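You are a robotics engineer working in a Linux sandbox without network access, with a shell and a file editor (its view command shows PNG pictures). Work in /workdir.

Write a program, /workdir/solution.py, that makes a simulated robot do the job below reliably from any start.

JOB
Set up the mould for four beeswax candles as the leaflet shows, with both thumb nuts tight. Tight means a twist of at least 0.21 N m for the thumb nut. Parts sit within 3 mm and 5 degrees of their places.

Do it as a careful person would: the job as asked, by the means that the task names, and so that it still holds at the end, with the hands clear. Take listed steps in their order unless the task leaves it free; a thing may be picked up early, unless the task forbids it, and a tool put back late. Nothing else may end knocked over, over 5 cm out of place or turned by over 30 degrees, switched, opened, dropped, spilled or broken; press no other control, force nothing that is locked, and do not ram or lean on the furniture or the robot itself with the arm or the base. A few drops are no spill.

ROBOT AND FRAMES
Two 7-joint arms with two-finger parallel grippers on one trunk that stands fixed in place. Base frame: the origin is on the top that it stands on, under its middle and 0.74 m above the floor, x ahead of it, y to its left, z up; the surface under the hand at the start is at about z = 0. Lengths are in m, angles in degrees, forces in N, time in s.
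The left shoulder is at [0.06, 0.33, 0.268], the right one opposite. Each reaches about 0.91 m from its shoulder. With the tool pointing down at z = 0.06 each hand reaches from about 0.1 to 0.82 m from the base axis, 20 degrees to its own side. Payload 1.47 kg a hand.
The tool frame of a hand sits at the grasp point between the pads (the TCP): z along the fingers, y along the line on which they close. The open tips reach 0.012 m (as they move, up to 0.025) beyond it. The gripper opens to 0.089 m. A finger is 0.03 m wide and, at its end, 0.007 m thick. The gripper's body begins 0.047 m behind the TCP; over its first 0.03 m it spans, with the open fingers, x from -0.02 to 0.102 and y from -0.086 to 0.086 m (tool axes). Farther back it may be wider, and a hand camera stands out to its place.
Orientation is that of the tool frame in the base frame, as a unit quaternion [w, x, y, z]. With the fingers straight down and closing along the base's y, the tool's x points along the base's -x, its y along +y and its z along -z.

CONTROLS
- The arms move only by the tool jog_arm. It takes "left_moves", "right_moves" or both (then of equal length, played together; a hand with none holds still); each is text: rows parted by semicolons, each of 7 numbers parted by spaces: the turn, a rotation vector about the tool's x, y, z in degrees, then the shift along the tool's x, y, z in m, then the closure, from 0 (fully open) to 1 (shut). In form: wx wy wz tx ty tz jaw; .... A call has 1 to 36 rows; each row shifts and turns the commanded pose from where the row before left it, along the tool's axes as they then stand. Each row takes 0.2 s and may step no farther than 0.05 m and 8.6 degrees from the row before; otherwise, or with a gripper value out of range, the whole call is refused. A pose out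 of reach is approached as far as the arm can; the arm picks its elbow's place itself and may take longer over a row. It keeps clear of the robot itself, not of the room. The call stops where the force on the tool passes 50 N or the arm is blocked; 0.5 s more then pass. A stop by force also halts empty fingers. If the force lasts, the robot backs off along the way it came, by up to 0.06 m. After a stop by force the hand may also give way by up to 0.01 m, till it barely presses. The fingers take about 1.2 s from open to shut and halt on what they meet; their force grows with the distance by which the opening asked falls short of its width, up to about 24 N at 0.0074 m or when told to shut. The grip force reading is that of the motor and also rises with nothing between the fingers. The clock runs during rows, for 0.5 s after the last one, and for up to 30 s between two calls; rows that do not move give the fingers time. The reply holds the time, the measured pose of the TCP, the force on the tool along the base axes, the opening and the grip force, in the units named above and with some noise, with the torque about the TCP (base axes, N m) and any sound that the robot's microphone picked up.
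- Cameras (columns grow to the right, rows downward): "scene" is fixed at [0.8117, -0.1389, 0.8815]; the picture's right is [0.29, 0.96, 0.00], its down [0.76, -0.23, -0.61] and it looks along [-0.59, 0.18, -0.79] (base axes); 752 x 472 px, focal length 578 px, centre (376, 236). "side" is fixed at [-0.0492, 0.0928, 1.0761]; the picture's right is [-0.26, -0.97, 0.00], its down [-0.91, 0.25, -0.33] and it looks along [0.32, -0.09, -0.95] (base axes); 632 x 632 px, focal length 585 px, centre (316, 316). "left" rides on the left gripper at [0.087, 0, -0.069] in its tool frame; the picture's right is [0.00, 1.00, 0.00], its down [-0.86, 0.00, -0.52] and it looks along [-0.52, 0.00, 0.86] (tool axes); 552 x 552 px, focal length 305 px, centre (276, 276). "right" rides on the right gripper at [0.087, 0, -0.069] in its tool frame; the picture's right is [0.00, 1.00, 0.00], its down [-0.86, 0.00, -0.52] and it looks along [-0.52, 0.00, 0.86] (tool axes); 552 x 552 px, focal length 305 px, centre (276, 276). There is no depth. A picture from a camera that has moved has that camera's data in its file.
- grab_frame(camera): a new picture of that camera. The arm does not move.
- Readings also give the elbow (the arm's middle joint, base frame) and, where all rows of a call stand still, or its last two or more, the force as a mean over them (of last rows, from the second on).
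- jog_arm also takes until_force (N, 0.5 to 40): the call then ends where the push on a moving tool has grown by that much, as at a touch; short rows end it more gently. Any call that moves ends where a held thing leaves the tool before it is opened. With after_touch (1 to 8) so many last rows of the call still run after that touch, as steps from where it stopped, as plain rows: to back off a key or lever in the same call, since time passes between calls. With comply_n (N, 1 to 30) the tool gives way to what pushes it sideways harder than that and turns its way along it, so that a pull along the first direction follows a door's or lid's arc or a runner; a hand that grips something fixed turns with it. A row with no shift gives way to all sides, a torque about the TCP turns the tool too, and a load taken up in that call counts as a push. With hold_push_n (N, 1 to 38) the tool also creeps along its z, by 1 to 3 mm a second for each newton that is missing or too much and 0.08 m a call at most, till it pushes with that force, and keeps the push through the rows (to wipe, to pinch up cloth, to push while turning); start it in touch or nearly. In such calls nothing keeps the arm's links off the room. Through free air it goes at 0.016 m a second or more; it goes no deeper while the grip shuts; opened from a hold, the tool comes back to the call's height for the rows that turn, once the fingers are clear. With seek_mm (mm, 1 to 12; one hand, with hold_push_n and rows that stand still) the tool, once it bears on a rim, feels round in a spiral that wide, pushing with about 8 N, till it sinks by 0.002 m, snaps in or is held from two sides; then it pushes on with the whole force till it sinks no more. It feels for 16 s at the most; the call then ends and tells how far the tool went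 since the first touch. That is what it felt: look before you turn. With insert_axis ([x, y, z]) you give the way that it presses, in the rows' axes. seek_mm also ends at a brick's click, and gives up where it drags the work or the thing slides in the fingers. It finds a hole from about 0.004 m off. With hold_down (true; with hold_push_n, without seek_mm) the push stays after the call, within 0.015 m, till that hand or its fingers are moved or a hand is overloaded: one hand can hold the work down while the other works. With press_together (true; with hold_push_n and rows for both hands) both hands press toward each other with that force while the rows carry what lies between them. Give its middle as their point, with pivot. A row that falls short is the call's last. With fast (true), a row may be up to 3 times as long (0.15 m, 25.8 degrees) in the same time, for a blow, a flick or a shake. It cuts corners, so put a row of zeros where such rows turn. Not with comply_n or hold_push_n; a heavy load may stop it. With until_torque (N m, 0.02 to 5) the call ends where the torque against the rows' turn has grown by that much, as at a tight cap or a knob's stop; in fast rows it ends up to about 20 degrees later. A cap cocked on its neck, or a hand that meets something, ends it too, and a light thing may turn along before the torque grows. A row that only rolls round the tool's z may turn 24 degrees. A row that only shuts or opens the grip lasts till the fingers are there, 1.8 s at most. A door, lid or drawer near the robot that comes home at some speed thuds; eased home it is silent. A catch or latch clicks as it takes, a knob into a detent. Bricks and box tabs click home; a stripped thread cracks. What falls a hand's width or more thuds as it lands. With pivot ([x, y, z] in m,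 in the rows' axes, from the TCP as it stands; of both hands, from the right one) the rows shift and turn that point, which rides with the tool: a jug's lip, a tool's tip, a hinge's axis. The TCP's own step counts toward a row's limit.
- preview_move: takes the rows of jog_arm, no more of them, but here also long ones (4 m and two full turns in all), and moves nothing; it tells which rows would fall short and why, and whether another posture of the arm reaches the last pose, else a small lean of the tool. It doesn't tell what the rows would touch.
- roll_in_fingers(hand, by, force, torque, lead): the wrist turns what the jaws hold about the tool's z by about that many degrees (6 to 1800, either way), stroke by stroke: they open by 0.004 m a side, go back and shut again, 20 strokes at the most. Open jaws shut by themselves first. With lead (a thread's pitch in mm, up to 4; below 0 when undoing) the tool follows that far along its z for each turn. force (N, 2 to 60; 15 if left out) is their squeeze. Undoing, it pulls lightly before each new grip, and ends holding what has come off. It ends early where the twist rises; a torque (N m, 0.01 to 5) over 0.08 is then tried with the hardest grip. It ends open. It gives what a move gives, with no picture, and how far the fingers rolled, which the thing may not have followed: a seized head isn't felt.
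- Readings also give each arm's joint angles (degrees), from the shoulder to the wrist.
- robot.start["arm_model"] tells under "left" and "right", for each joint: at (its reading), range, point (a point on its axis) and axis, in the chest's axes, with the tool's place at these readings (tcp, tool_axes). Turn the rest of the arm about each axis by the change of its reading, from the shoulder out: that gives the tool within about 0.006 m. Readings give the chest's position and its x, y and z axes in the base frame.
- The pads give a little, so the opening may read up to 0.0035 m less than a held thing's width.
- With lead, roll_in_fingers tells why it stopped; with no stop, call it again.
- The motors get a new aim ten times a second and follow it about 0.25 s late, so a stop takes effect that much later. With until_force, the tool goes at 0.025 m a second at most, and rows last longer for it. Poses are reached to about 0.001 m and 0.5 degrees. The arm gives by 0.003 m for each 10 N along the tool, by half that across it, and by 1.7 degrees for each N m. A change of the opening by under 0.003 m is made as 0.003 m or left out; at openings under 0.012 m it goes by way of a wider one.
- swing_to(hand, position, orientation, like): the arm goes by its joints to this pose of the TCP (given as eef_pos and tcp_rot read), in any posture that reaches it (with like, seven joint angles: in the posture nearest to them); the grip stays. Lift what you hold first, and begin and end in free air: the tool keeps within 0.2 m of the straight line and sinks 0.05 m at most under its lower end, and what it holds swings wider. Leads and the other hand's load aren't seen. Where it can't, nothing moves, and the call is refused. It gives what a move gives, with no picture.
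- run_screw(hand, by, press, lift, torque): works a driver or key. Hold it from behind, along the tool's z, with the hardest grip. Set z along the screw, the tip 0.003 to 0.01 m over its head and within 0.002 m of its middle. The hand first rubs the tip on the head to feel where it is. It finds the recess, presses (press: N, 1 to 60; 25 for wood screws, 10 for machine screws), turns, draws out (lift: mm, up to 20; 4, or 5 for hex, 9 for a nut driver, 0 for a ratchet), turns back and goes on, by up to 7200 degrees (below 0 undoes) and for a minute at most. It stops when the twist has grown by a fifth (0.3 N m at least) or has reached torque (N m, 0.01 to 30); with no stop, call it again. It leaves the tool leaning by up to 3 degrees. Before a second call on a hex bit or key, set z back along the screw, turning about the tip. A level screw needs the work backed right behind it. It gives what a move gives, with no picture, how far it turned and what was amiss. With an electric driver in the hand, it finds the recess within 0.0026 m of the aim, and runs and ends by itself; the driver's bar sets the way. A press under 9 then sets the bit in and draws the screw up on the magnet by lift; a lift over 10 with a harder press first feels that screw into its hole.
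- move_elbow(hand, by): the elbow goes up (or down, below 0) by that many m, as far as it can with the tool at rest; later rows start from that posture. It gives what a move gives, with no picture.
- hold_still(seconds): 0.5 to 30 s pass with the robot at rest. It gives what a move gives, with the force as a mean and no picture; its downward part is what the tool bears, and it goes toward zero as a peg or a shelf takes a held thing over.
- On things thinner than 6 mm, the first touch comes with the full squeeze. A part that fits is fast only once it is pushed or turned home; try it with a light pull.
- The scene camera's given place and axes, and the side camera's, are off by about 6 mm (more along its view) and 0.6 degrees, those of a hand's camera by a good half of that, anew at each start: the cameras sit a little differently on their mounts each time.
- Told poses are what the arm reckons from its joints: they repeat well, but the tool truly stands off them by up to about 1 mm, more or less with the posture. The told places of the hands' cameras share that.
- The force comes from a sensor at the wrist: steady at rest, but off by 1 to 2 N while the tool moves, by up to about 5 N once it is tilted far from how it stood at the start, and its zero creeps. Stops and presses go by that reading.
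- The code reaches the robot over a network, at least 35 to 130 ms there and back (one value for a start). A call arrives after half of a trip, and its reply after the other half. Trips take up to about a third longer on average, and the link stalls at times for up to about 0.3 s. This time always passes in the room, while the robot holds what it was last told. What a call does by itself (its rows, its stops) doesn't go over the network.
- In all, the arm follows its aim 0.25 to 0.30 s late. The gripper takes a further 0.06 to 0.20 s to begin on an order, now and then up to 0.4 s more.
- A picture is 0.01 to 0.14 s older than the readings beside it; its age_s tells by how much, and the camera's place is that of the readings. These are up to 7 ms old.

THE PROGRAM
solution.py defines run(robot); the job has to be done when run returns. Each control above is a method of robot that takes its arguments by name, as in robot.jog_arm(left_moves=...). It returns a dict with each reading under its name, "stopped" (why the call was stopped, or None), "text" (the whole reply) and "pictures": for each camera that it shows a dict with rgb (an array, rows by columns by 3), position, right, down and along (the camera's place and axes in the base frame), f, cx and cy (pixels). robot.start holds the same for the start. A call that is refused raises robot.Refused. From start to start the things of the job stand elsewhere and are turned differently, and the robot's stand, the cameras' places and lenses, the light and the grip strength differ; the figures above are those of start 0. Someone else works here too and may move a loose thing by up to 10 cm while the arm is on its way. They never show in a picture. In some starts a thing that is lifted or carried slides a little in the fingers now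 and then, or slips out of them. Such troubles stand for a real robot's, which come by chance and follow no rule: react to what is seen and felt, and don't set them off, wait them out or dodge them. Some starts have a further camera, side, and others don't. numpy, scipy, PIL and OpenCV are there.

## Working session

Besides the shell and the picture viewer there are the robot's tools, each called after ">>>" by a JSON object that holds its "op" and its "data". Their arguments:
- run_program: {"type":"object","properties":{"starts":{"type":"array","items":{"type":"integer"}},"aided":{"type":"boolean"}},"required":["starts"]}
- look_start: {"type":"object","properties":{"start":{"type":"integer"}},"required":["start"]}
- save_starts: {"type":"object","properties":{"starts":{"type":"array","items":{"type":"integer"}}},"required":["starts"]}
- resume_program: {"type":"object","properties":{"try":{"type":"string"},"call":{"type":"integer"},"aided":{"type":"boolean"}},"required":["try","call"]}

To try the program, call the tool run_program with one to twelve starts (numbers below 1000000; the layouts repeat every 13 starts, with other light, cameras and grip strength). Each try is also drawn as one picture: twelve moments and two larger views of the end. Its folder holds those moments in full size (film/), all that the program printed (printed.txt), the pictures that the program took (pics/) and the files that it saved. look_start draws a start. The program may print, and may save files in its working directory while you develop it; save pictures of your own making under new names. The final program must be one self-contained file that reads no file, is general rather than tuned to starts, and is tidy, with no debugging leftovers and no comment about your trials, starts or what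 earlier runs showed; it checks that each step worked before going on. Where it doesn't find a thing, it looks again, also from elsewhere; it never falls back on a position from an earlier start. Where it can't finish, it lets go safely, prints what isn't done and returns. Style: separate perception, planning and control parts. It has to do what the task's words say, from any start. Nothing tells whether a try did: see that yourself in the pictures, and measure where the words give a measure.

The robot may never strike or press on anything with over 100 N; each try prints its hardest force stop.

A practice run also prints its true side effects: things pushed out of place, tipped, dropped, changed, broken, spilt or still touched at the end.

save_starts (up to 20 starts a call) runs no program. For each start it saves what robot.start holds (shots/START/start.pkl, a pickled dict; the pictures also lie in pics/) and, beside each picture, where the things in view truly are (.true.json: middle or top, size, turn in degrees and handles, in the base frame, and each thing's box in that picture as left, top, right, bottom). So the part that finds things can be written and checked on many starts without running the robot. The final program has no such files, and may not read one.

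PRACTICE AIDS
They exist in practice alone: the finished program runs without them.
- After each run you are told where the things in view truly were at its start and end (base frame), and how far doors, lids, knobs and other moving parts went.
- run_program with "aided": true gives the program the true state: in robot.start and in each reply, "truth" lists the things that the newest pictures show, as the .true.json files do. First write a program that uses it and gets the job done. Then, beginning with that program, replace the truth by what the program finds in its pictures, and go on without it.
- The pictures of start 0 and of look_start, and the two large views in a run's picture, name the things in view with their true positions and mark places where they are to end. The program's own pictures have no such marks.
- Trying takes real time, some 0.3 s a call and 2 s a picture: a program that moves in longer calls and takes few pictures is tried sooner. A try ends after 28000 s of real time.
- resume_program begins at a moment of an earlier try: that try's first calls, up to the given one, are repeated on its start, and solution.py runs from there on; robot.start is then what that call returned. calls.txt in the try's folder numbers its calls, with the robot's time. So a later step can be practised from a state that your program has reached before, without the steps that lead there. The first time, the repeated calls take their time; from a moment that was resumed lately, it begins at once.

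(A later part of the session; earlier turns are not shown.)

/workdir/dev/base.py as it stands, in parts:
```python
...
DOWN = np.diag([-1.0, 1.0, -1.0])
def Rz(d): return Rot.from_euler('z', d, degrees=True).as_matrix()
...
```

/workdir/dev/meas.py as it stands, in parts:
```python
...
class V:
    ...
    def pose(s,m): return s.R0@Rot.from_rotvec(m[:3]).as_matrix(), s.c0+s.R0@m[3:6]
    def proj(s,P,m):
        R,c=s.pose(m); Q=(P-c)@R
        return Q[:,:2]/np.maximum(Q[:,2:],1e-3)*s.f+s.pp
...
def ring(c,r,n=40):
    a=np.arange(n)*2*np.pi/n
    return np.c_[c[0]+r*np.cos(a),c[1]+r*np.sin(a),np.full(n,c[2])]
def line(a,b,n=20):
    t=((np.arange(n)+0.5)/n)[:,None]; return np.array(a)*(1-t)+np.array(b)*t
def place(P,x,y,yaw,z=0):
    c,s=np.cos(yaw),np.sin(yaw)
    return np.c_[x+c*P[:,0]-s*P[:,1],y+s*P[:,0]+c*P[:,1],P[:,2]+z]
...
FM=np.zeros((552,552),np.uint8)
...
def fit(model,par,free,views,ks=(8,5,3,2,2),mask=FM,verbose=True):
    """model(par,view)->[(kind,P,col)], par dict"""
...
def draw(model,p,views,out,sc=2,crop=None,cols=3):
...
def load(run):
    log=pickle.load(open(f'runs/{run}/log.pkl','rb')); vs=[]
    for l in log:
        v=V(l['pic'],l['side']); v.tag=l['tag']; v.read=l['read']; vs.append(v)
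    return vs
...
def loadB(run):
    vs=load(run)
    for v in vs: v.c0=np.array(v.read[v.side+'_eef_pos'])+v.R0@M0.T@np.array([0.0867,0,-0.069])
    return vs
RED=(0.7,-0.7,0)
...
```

View /workdir/v/a.png

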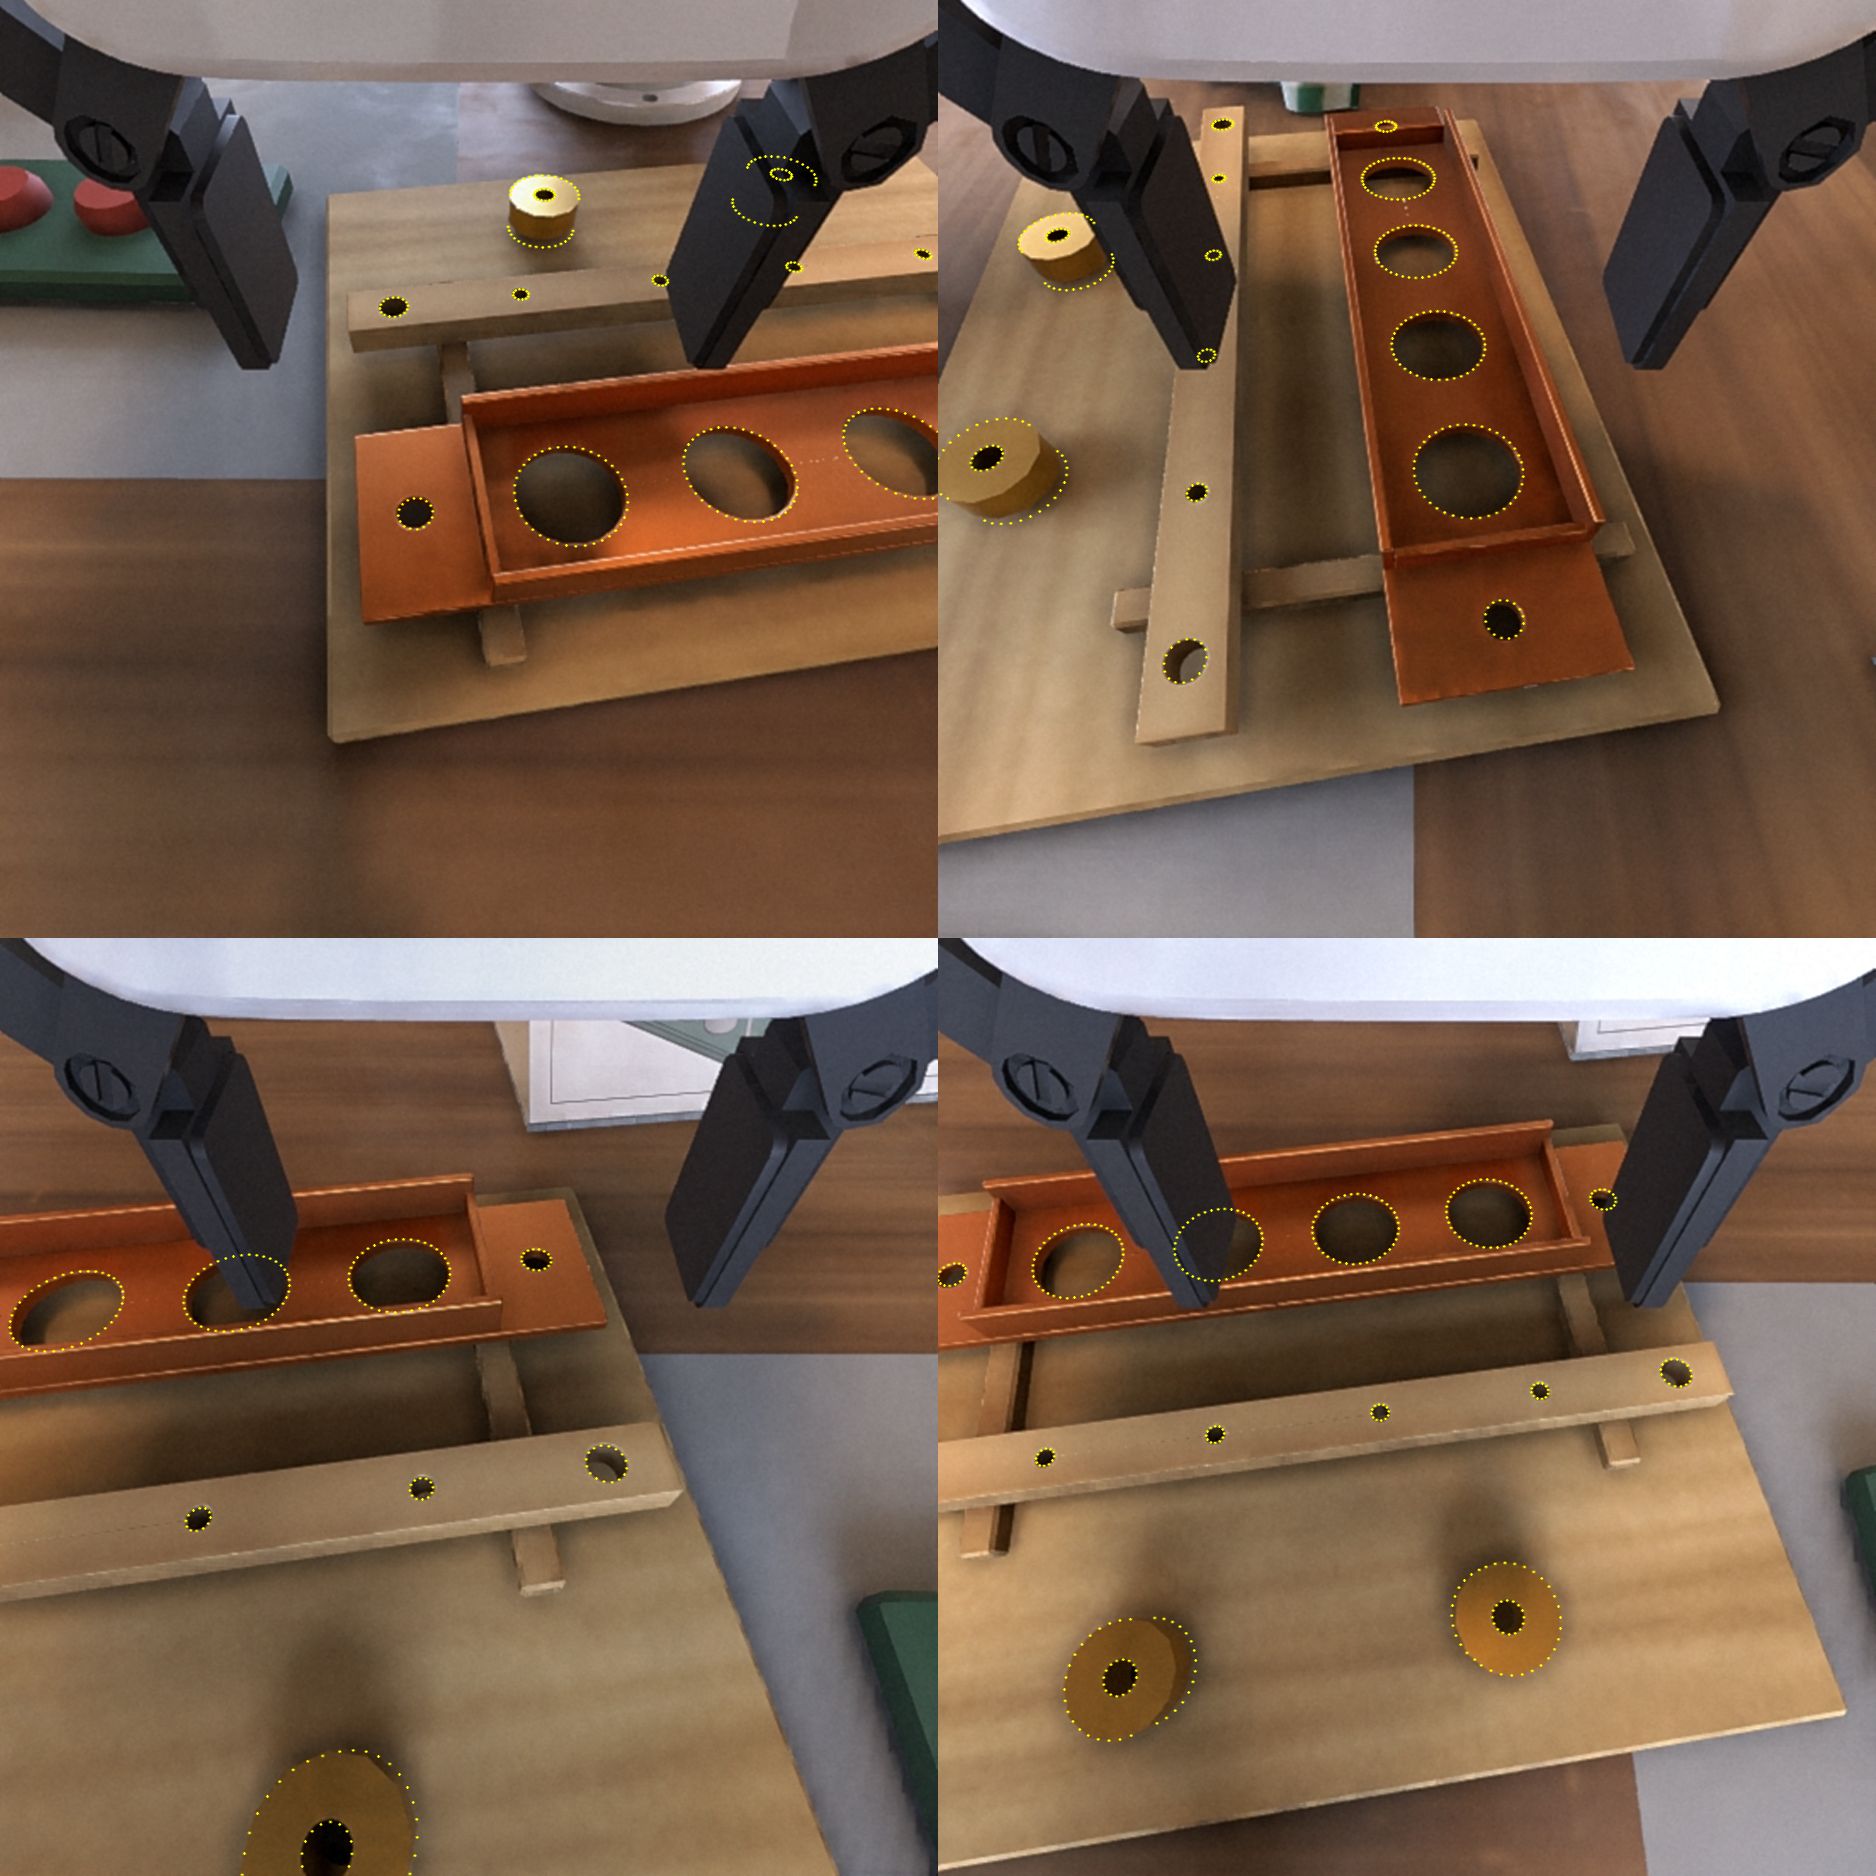

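```bash
cd /workdir; cat > dev/m5.py <<'EOF'
import sys; sys.path.insert(0,'dev')
from meas import *; from base import *
vs=loadB('004_start0')
p=pickle.load(open('v/p2.pkl','rb')); pr=pickle.load(open('v/p_B_right.pkl','rb'))
def vline(v,m,c,r,z0,z1,n=10):
    R,cc=v.pose(m); d=np.array(c)-cc[:2]; d/=np.linalg.norm(d); t=np.array([-d[1],d[0]])
    return [('line',line([*(c+s*r*t),z0],[*(c+s*r*t),z1],n),None) for s in(-1,1)]
def studs(p,v):
    cs=[]
    for s in(-1,1):
        c=place(np.array([[s*p['sx'],0,0]]),*p['pose'])[0,:2]
        cs+=vline(v,p[v.side],c,p['ra'],0.03,0.08)+vline(v,p[v.side],c,p['rb'],0.098,0.118)
        cs.append(('ring',ring((*c,p['zt']),p['rt'],16),None))
    return cs
p.update(ra=0.0035,rb=0.004,zt=0.126,rt=0.003,pose=pr['pose'])
fv=[v for v in vs if v.tag in('foot','stud')]
q=fit(studs,p,['sx','ra','rb'],fv,ks=(3,2,2))
# zoom on stud tops
ims=[]
for v in fv:
    for s in(-1,1):
        P=place(np.array([[s*0.114,0,0.11]]),*p['pose']); uv=v.proj(P,p[v.side])[0]
        if (uv>35).all() and (uv<500).all() and np.linalg.norm(P-v.c0)<0.19 and FM[int(uv[1]),int(uv[0])]==0:
            im=cv2.resize(v.rgb[...,::-1],None,fx=5,fy=5,interpolation=cv2.INTER_CUBIC)
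            for z in (0.126,0.096):
              for qq in v.proj(ring((*P[0,:2],z),0.004,12),p[v.side]): cv2.circle(im,tuple(((qq+0.5)*5).astype(int)),1,(0,255,255),-1)
            im=cv2.getRectSubPix(im,(450,450),tuple(map(float,uv*5))); ims.append(im[::-1,::-1])
ims=ims[:8]
cv2.imwrite('v/a.png',np.vstack([np.hstack(ims[:4]),np.hstack(ims[4:8])]))
tv=[v for v in vs if v.tag in('tubes','pins')]
DARK=(-0.58,-0.58,-0.58)
def tubes(p,v):
    cs=[]
    for c in p['T']:
        cs.append(('ring',ring((*c,p['tz']),p['ri']),None)); cs.append(('ring',ring((*c,p['tz']),p['ro']),None))
        cs+=vline(v,p[v.side],c,p['ro'],0.015,0.075)
    for c in p['P']:
        cs.append(('hull',np.vstack([ring((*c,p['h0']),p['hr0'],24),ring((*c,p['h1']),p['hr'],24),ring((*c,p['h2']),p['hr'],24),ring((*c,p['h3']),p['hr3'],24)]),RED))
        cs+=vline(v,p[v.side],c,p['sr'],0.07,0.09)
    return cs
p.update(T=[[0.214,-0.189],[0.207,-0.289],[0.294,-0.195],[0.287,-0.295]],tz=0.088,ri=0.0165,ro=0.02,P=[[0.365,-0.177],[0.362,-0.226],[0.357,-0.276],[0.354,-0.326]],h0=0.102,h1=0.104,h2=0.119,h3=0.122,hr0=0.006,hr=0.0075,hr3=0.0055,sr=0.0017)
q=fit(tubes,p,['T','P'],tv,ks=(4,3))
q=fit(tubes,q,['T','P','tz','ri','ro','h0','h1','h2','h3','hr0','hr','hr3','sr'],tv,ks=(3,2,2))
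draw(tubes,q,[tv[2],tv[5]],'v/b.png',sc=1.8,cols=2)
EOF
python3 dev/m5.py
```

```text
n 1093 med 0.5004316739185009
   sx 114.13391899563037
   ra 3.6888916400650076
   rb 4.139653565619704Traceback (most recent call last):
  File "/workdir/dev/m5.py", line 29, in <module>
    cv2.imwrite('v/a.png',np.vstack([np.hstack(ims[:4]),np.hstack(ims[4:8])]))
                          ~~~~~~~~~^^^^^^^^^^^^^^^^^^^^^^^^^^^^^^^^^^^^^^^^^^
    return _nx.concatenate(arrs, 0, dtype=dtype, casting=casting)
           ~~~~~~~~~~~~~~~^^^^^^^^^^^^^^^^^^^^^^^^^^^^^^^^^^^^^^^
ValueError: all the input array dimensions except for the concatenation axis must match exactly, but along dimension 1, the array at index 0 has size 1800 and the array at index 1 has size 450
```

View /workdir/v/a.png

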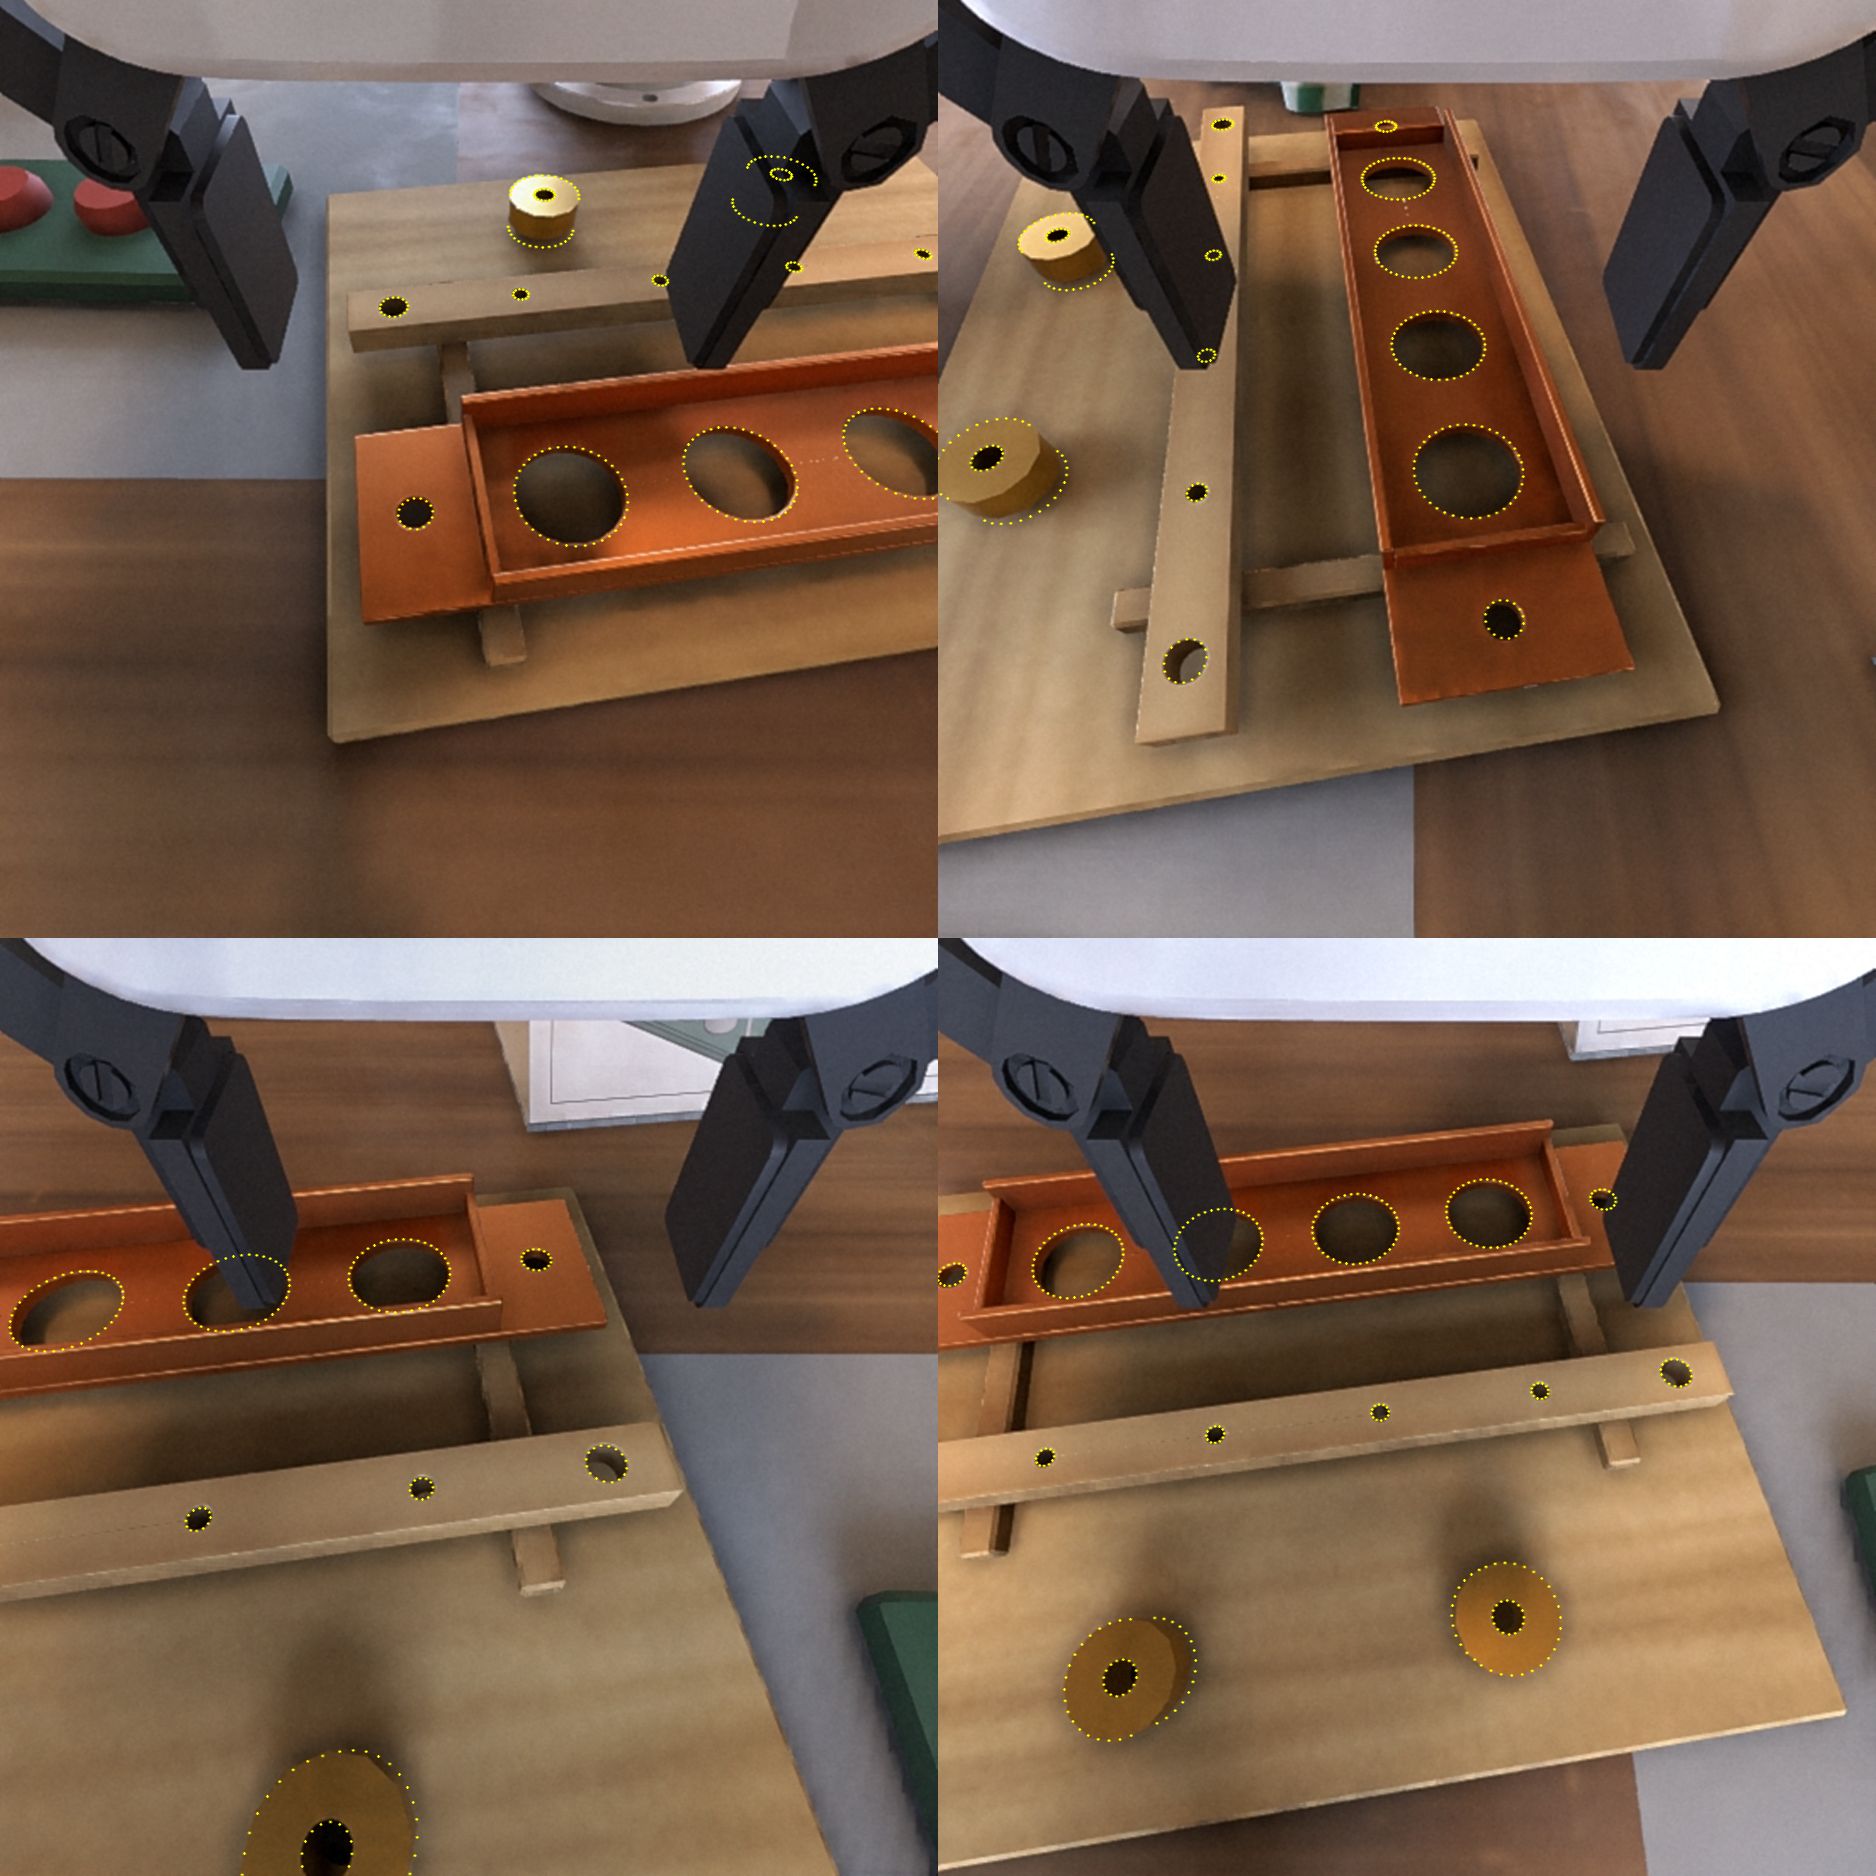

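View /workdir/v/b.png

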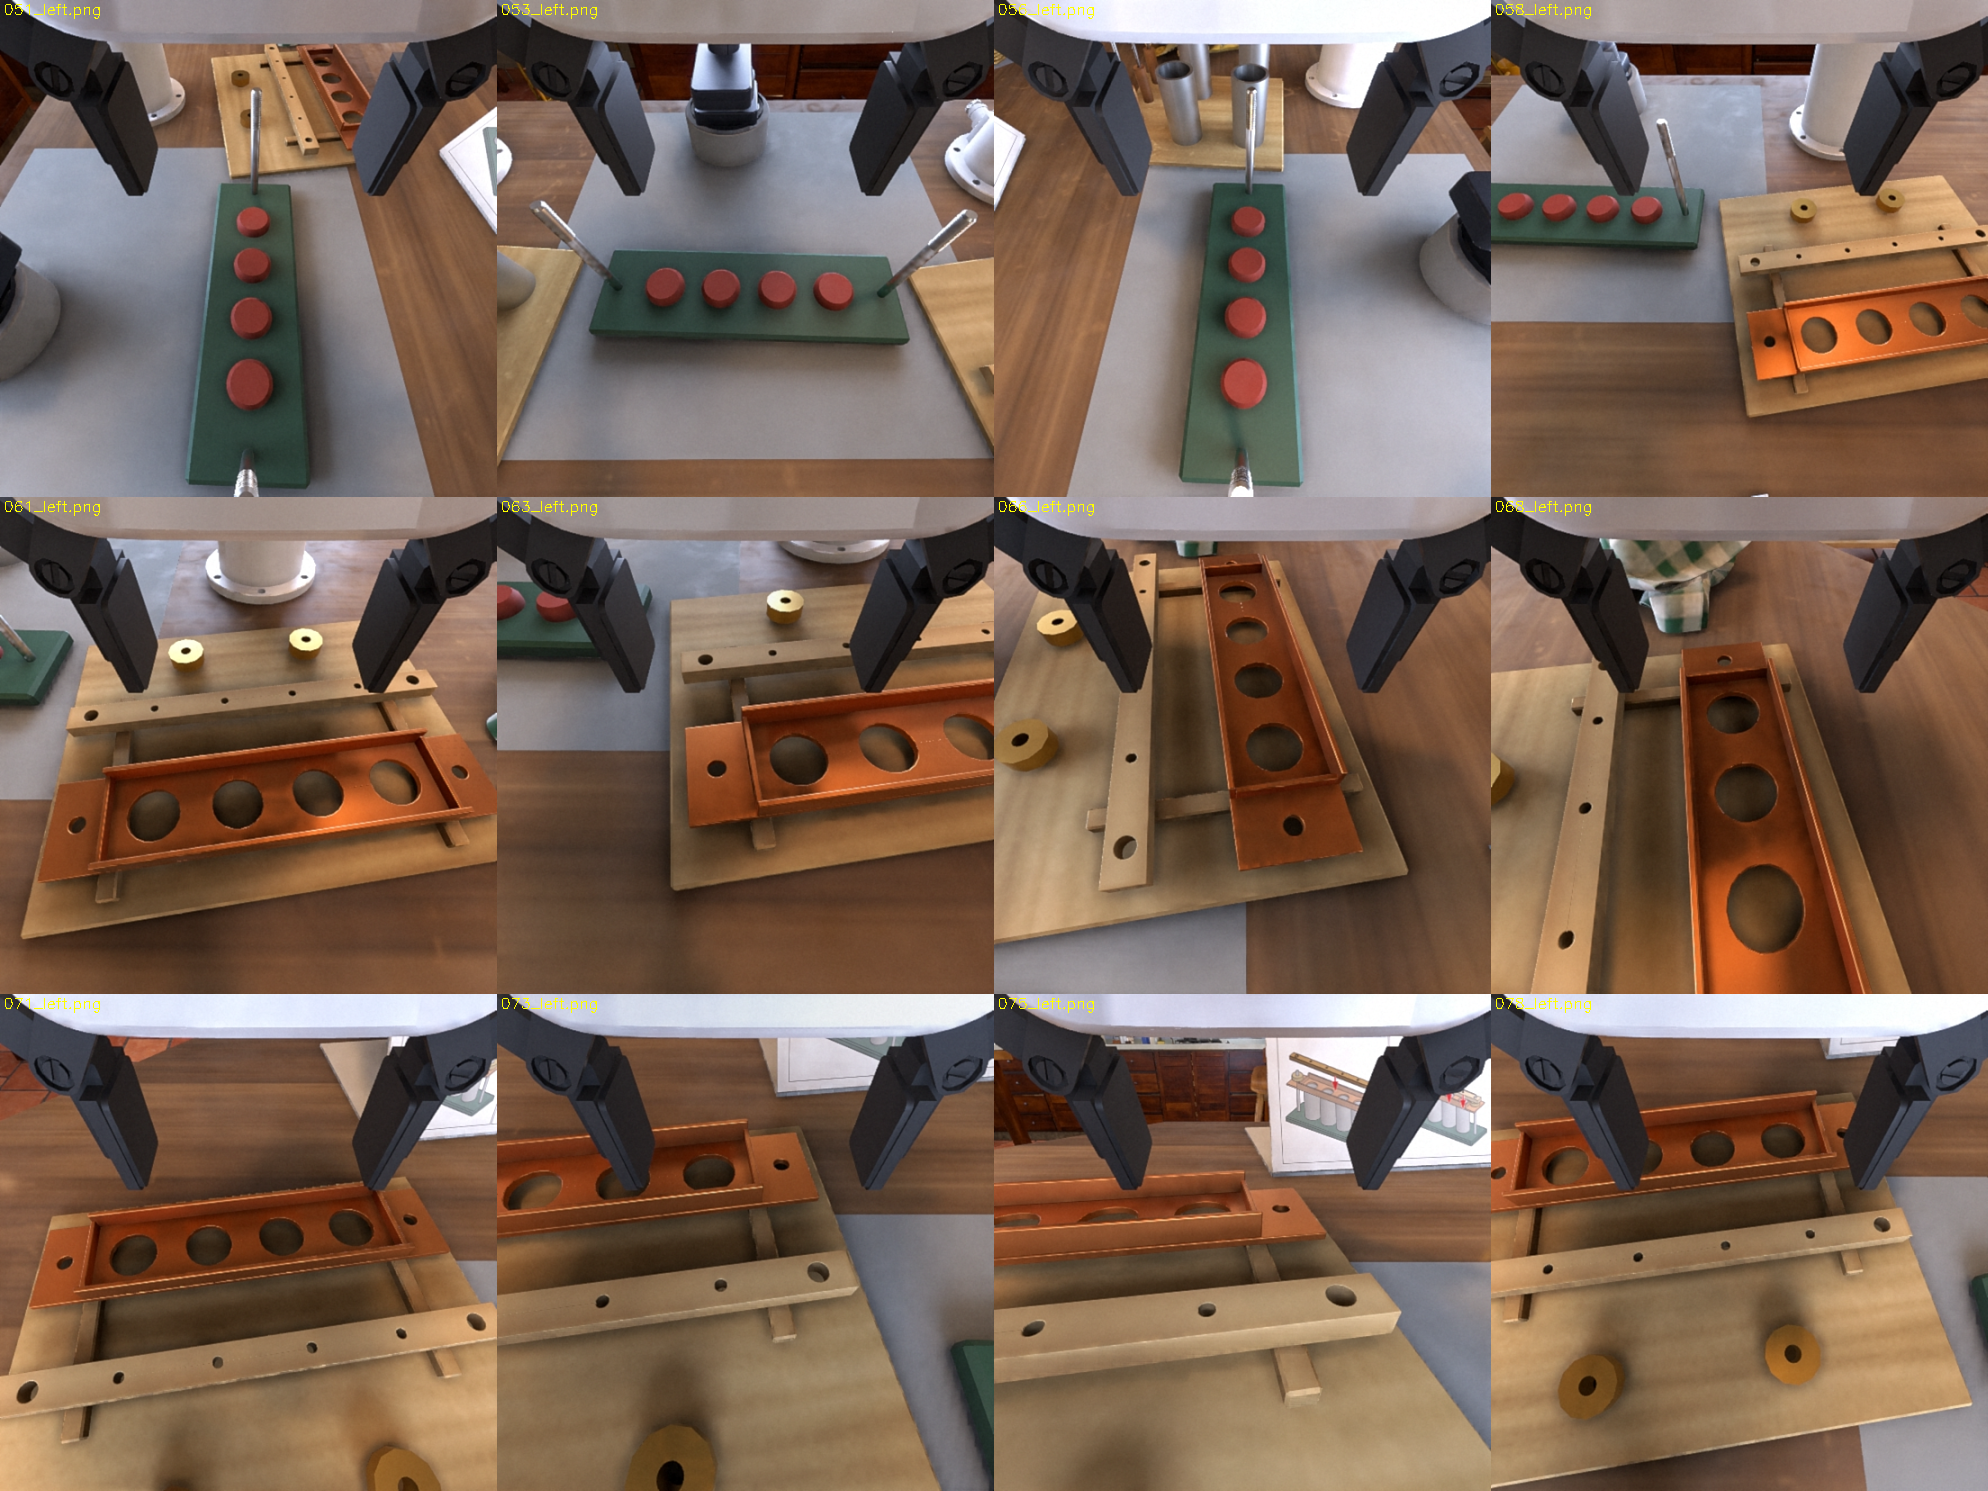

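```bash
cd /workdir; sed -i "s#^cv2.imwrite('v/a.png'.*#cv2.imwrite('v/a.png',np.hstack([i[:,75:375] for i in ims[:5]]))#; s#sc=1.8,cols=2#sc=1.3,cols=2#" dev/m5.py; python3 dev/m5.py && python3 -c "
import cv2,numpy as np
a=cv2.imread('v/a.png');b=cv2.imread('v/b.png'); w=min(a.shape[1],b.shape[1]); cv2.imwrite('v/c.png',np.vstack([a[:,:w],b[150:,:w]]))"
```

```text
n 1093 med 0.5004316739185009
   sx 114.13391899563037
   ra 3.6888916400650076
   rb 4.139653565619704
n 2590 med 0.5301162088483045
   T [[ 213.8705 -189.7214]
 [ 206.2136 -289.6577]
 [ 294.007  -195.6383]
 [ 286.407  -295.6451]]
   P [[ 365.2862 -177.1906]
 [ 361.4889 -227.1081]
 [ 357.4476 -276.0836]
 [ 354.176  -327.5995]]
n 2576 med 0.2640873403872416
   T [[ 214.256  -189.5943]
 [ 206.7489 -289.0909]
 [ 294.0074 -195.5886]
 [ 286.4634 -295.1435]]
   P [[ 364.7947 -177.2039]
 [ 361.0257 -226.9611]
 [ 356.5102 -275.4755]
 [ 353.3114 -326.3956]]
   tz 88.77765613929547
   ri 16.607720674161605
   ro 19.97337848114415
   h0 104.64232482859063
   h1 107.72353646088932
   h2 121.08017050214937
   h3 122.51540910612152
   hr0 6.691576882431124
   hr 7.428079563532449
   hr3 5.918122131887561
   sr 1.5762451378831457
```

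View /workdir/v/c.png

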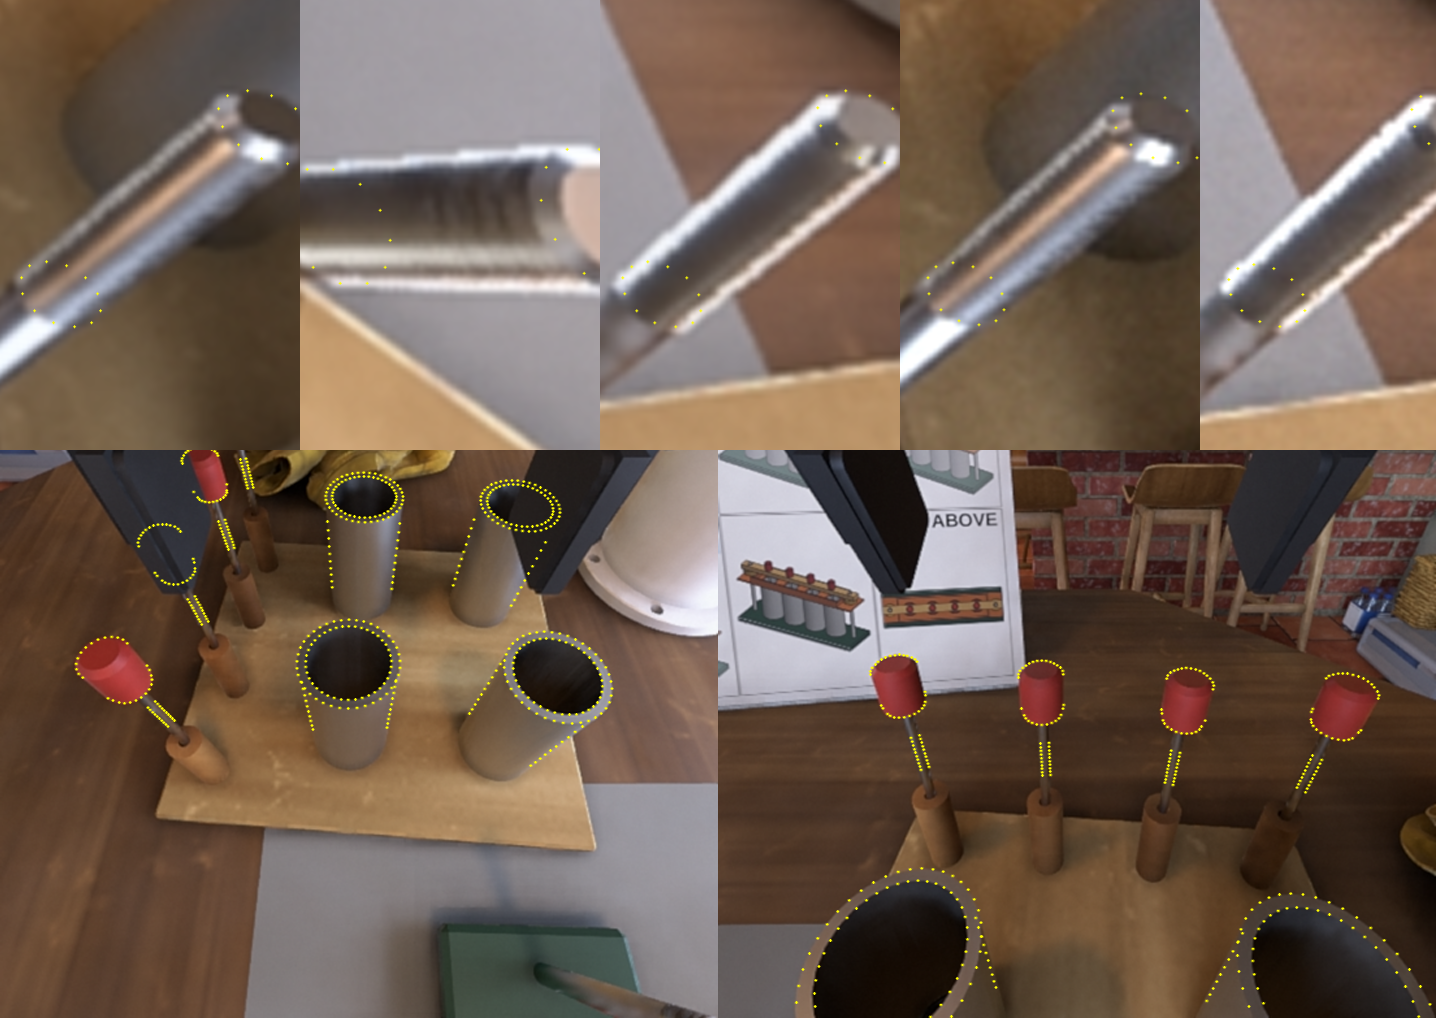

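```bash
cd /workdir; cat > dev/m6.py <<'EOF'
import sys; sys.path.insert(0,'dev')
from meas import *; from base import *
vs=loadB('004_start0')
p=pickle.load(open('v/p2.pkl','rb'))
lv=[v for v in vs if v.side=='left']
def wire(v,segs,centre,size,sc):
    im=cv2.resize(v.rgb[...,::-1],None,fx=sc,fy=sc,interpolation=cv2.INTER_CUBIC)
    for P in segs:
        for q in v.proj(P,p['left']): cv2.circle(im,tuple(((q+0.5)*sc).astype(int)),1,(0,255,255),-1)
    uv=v.proj(centre,p['left'])[0]
    return cv2.getRectSubPix(im,size,tuple(map(float,uv*sc)))[::-1,::-1]
segs=[]
for s in(-1,1):
    segs.append(line((0.07,s*0.027,0.0335),(0.097,s*0.027,0.0335),10))
    segs.append(line((0.097,s*0.027,0.0195),(0.097,s*0.027,0.0335),7))
    segs.append(line((0.097,s*0.027,0.0195),(0.129,s*0.027,0.0195),10))
segs.append(line((0.097,-0.027,0.0275),(0.097,0.027,0.0275),14))
segs.append(line((0.097,-0.027,0.0195),(0.097,0.027,0.0195),14))
segs.append(line((0.129,-0.027,0.0195),(0.129,0.027,0.0195),14))
segs=[place(s,*p['pan']) for s in segs]
c=place(np.array([[0.1,0,0.025]]),*p['pan'])
ims=[wire(lv[i],segs,c,(750,480),5) for i in (7,11,6)]
n=[ring((*p['n1'],z),r,20) for z,r in((0.0225,0.0138),(0.0125,0.0138))]+[ring((*p['n2'],z),r,20) for z,r in((0.0225,0.0138),(0.0125,0.0138))]
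ims.append(wire(lv[7],n,np.array([[*p['n2'],0.015]]),(750,480),6))
cv2.imwrite('v/a.png',np.vstack([np.hstack(ims[:2]),np.hstack(ims[2:])]))
EOF
python3 dev/m6.py
cat > dev/k2.py <<'EOF'
import pickle,sys
sys.path.insert(0,'dev')
from base import *; from kin import *
np.set_printoptions(precision=3,suppress=True,linewidth=200)
st=pickle.load(open('shots/0/start.pkl','rb'))
rng=np.random.default_rng(0)
K=Kin(st,'left')
for p in [[0.196,0.377,0.035],[0.2,0.27,0.035]]:
    sols=[]
    for i in range(300):
        q0=rng.uniform(K.lim[:,0],K.lim[:,1]); q0[3]=150
        q,e=K.ik(np.array(p),Rz(180)@DOWN,q0,it=40)
        if e<1e-4:
            _,_,P,A=K.fk(q)
            m=np.minimum(q-K.lim[:,0],K.lim[:,1]-q)
            if P[3][2]>0.3 and m.min()>5 and abs(q[2])<100: 
                d=np.array(p)-P[4]; sols.append((round(np.degrees(np.arctan2(d[1],d[0]))),q.round(0),P[3].round(2)))
    print(p)
    last=-999
    for s in sorted(sols,key=lambda s:s[0]):
        if s[0]-last>12: print(*s); last=s[0]
EOF
python3 dev/k2.py
```

```text
[0.196, 0.377, 0.035]
-142 [ -59.  -10.   33.  165. -167.  -24.  142.] [0.08 0.31 0.56]
-122 [ -82.  -15.   50.  166. -153.  -26.  122.] [0.09 0.28 0.56]
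-99 [ -98.  -25.   59.  170. -136.  -32.   99.] [0.12 0.24 0.54]
-83 [-107.  -37.   65.  173. -122.  -41.   83.] [0.15 0.19 0.51]
-70 [-115.  -57.   73.  176. -109.  -58.   70.] [0.21 0.14 0.44]
107 [  78.  -60.  -74.  176.  108.  -61. -107.] [0.06 0.58 0.43]
127 [  66.  -32.  -63.  171.  128.  -36. -127.] [0.05 0.47 0.53]
141 [  58.  -23.  -58.  169.  138.  -30. -141.] [0.05 0.43 0.55]
[0.2, 0.27, 0.035]
-154 [ -52.  -18.   59.  166. -145.  -28.  154.] [0.05 0.25 0.55]
-141 [ -59.  -25.   63.  168. -134.  -32.  141.] [0.05 0.22 0.54]
-112 [ -75.  -59.   76.  174. -107.  -61.  112.] [0.04 0.08 0.43]
60 [-55.  79.  98. 175.  99. -80. -60.] [0.27 0.54 0.33]
79 [114. -38. -69. 171. 121. -42. -78.] [0.17 0.46 0.51]
104 [ 101.  -20.  -61.  167.  141.  -29. -104.] [0.12 0.4  0.55]
126 [  84.  -12.  -50.  164.  158.  -25. -126.] [0.1  0.36 0.56]
```

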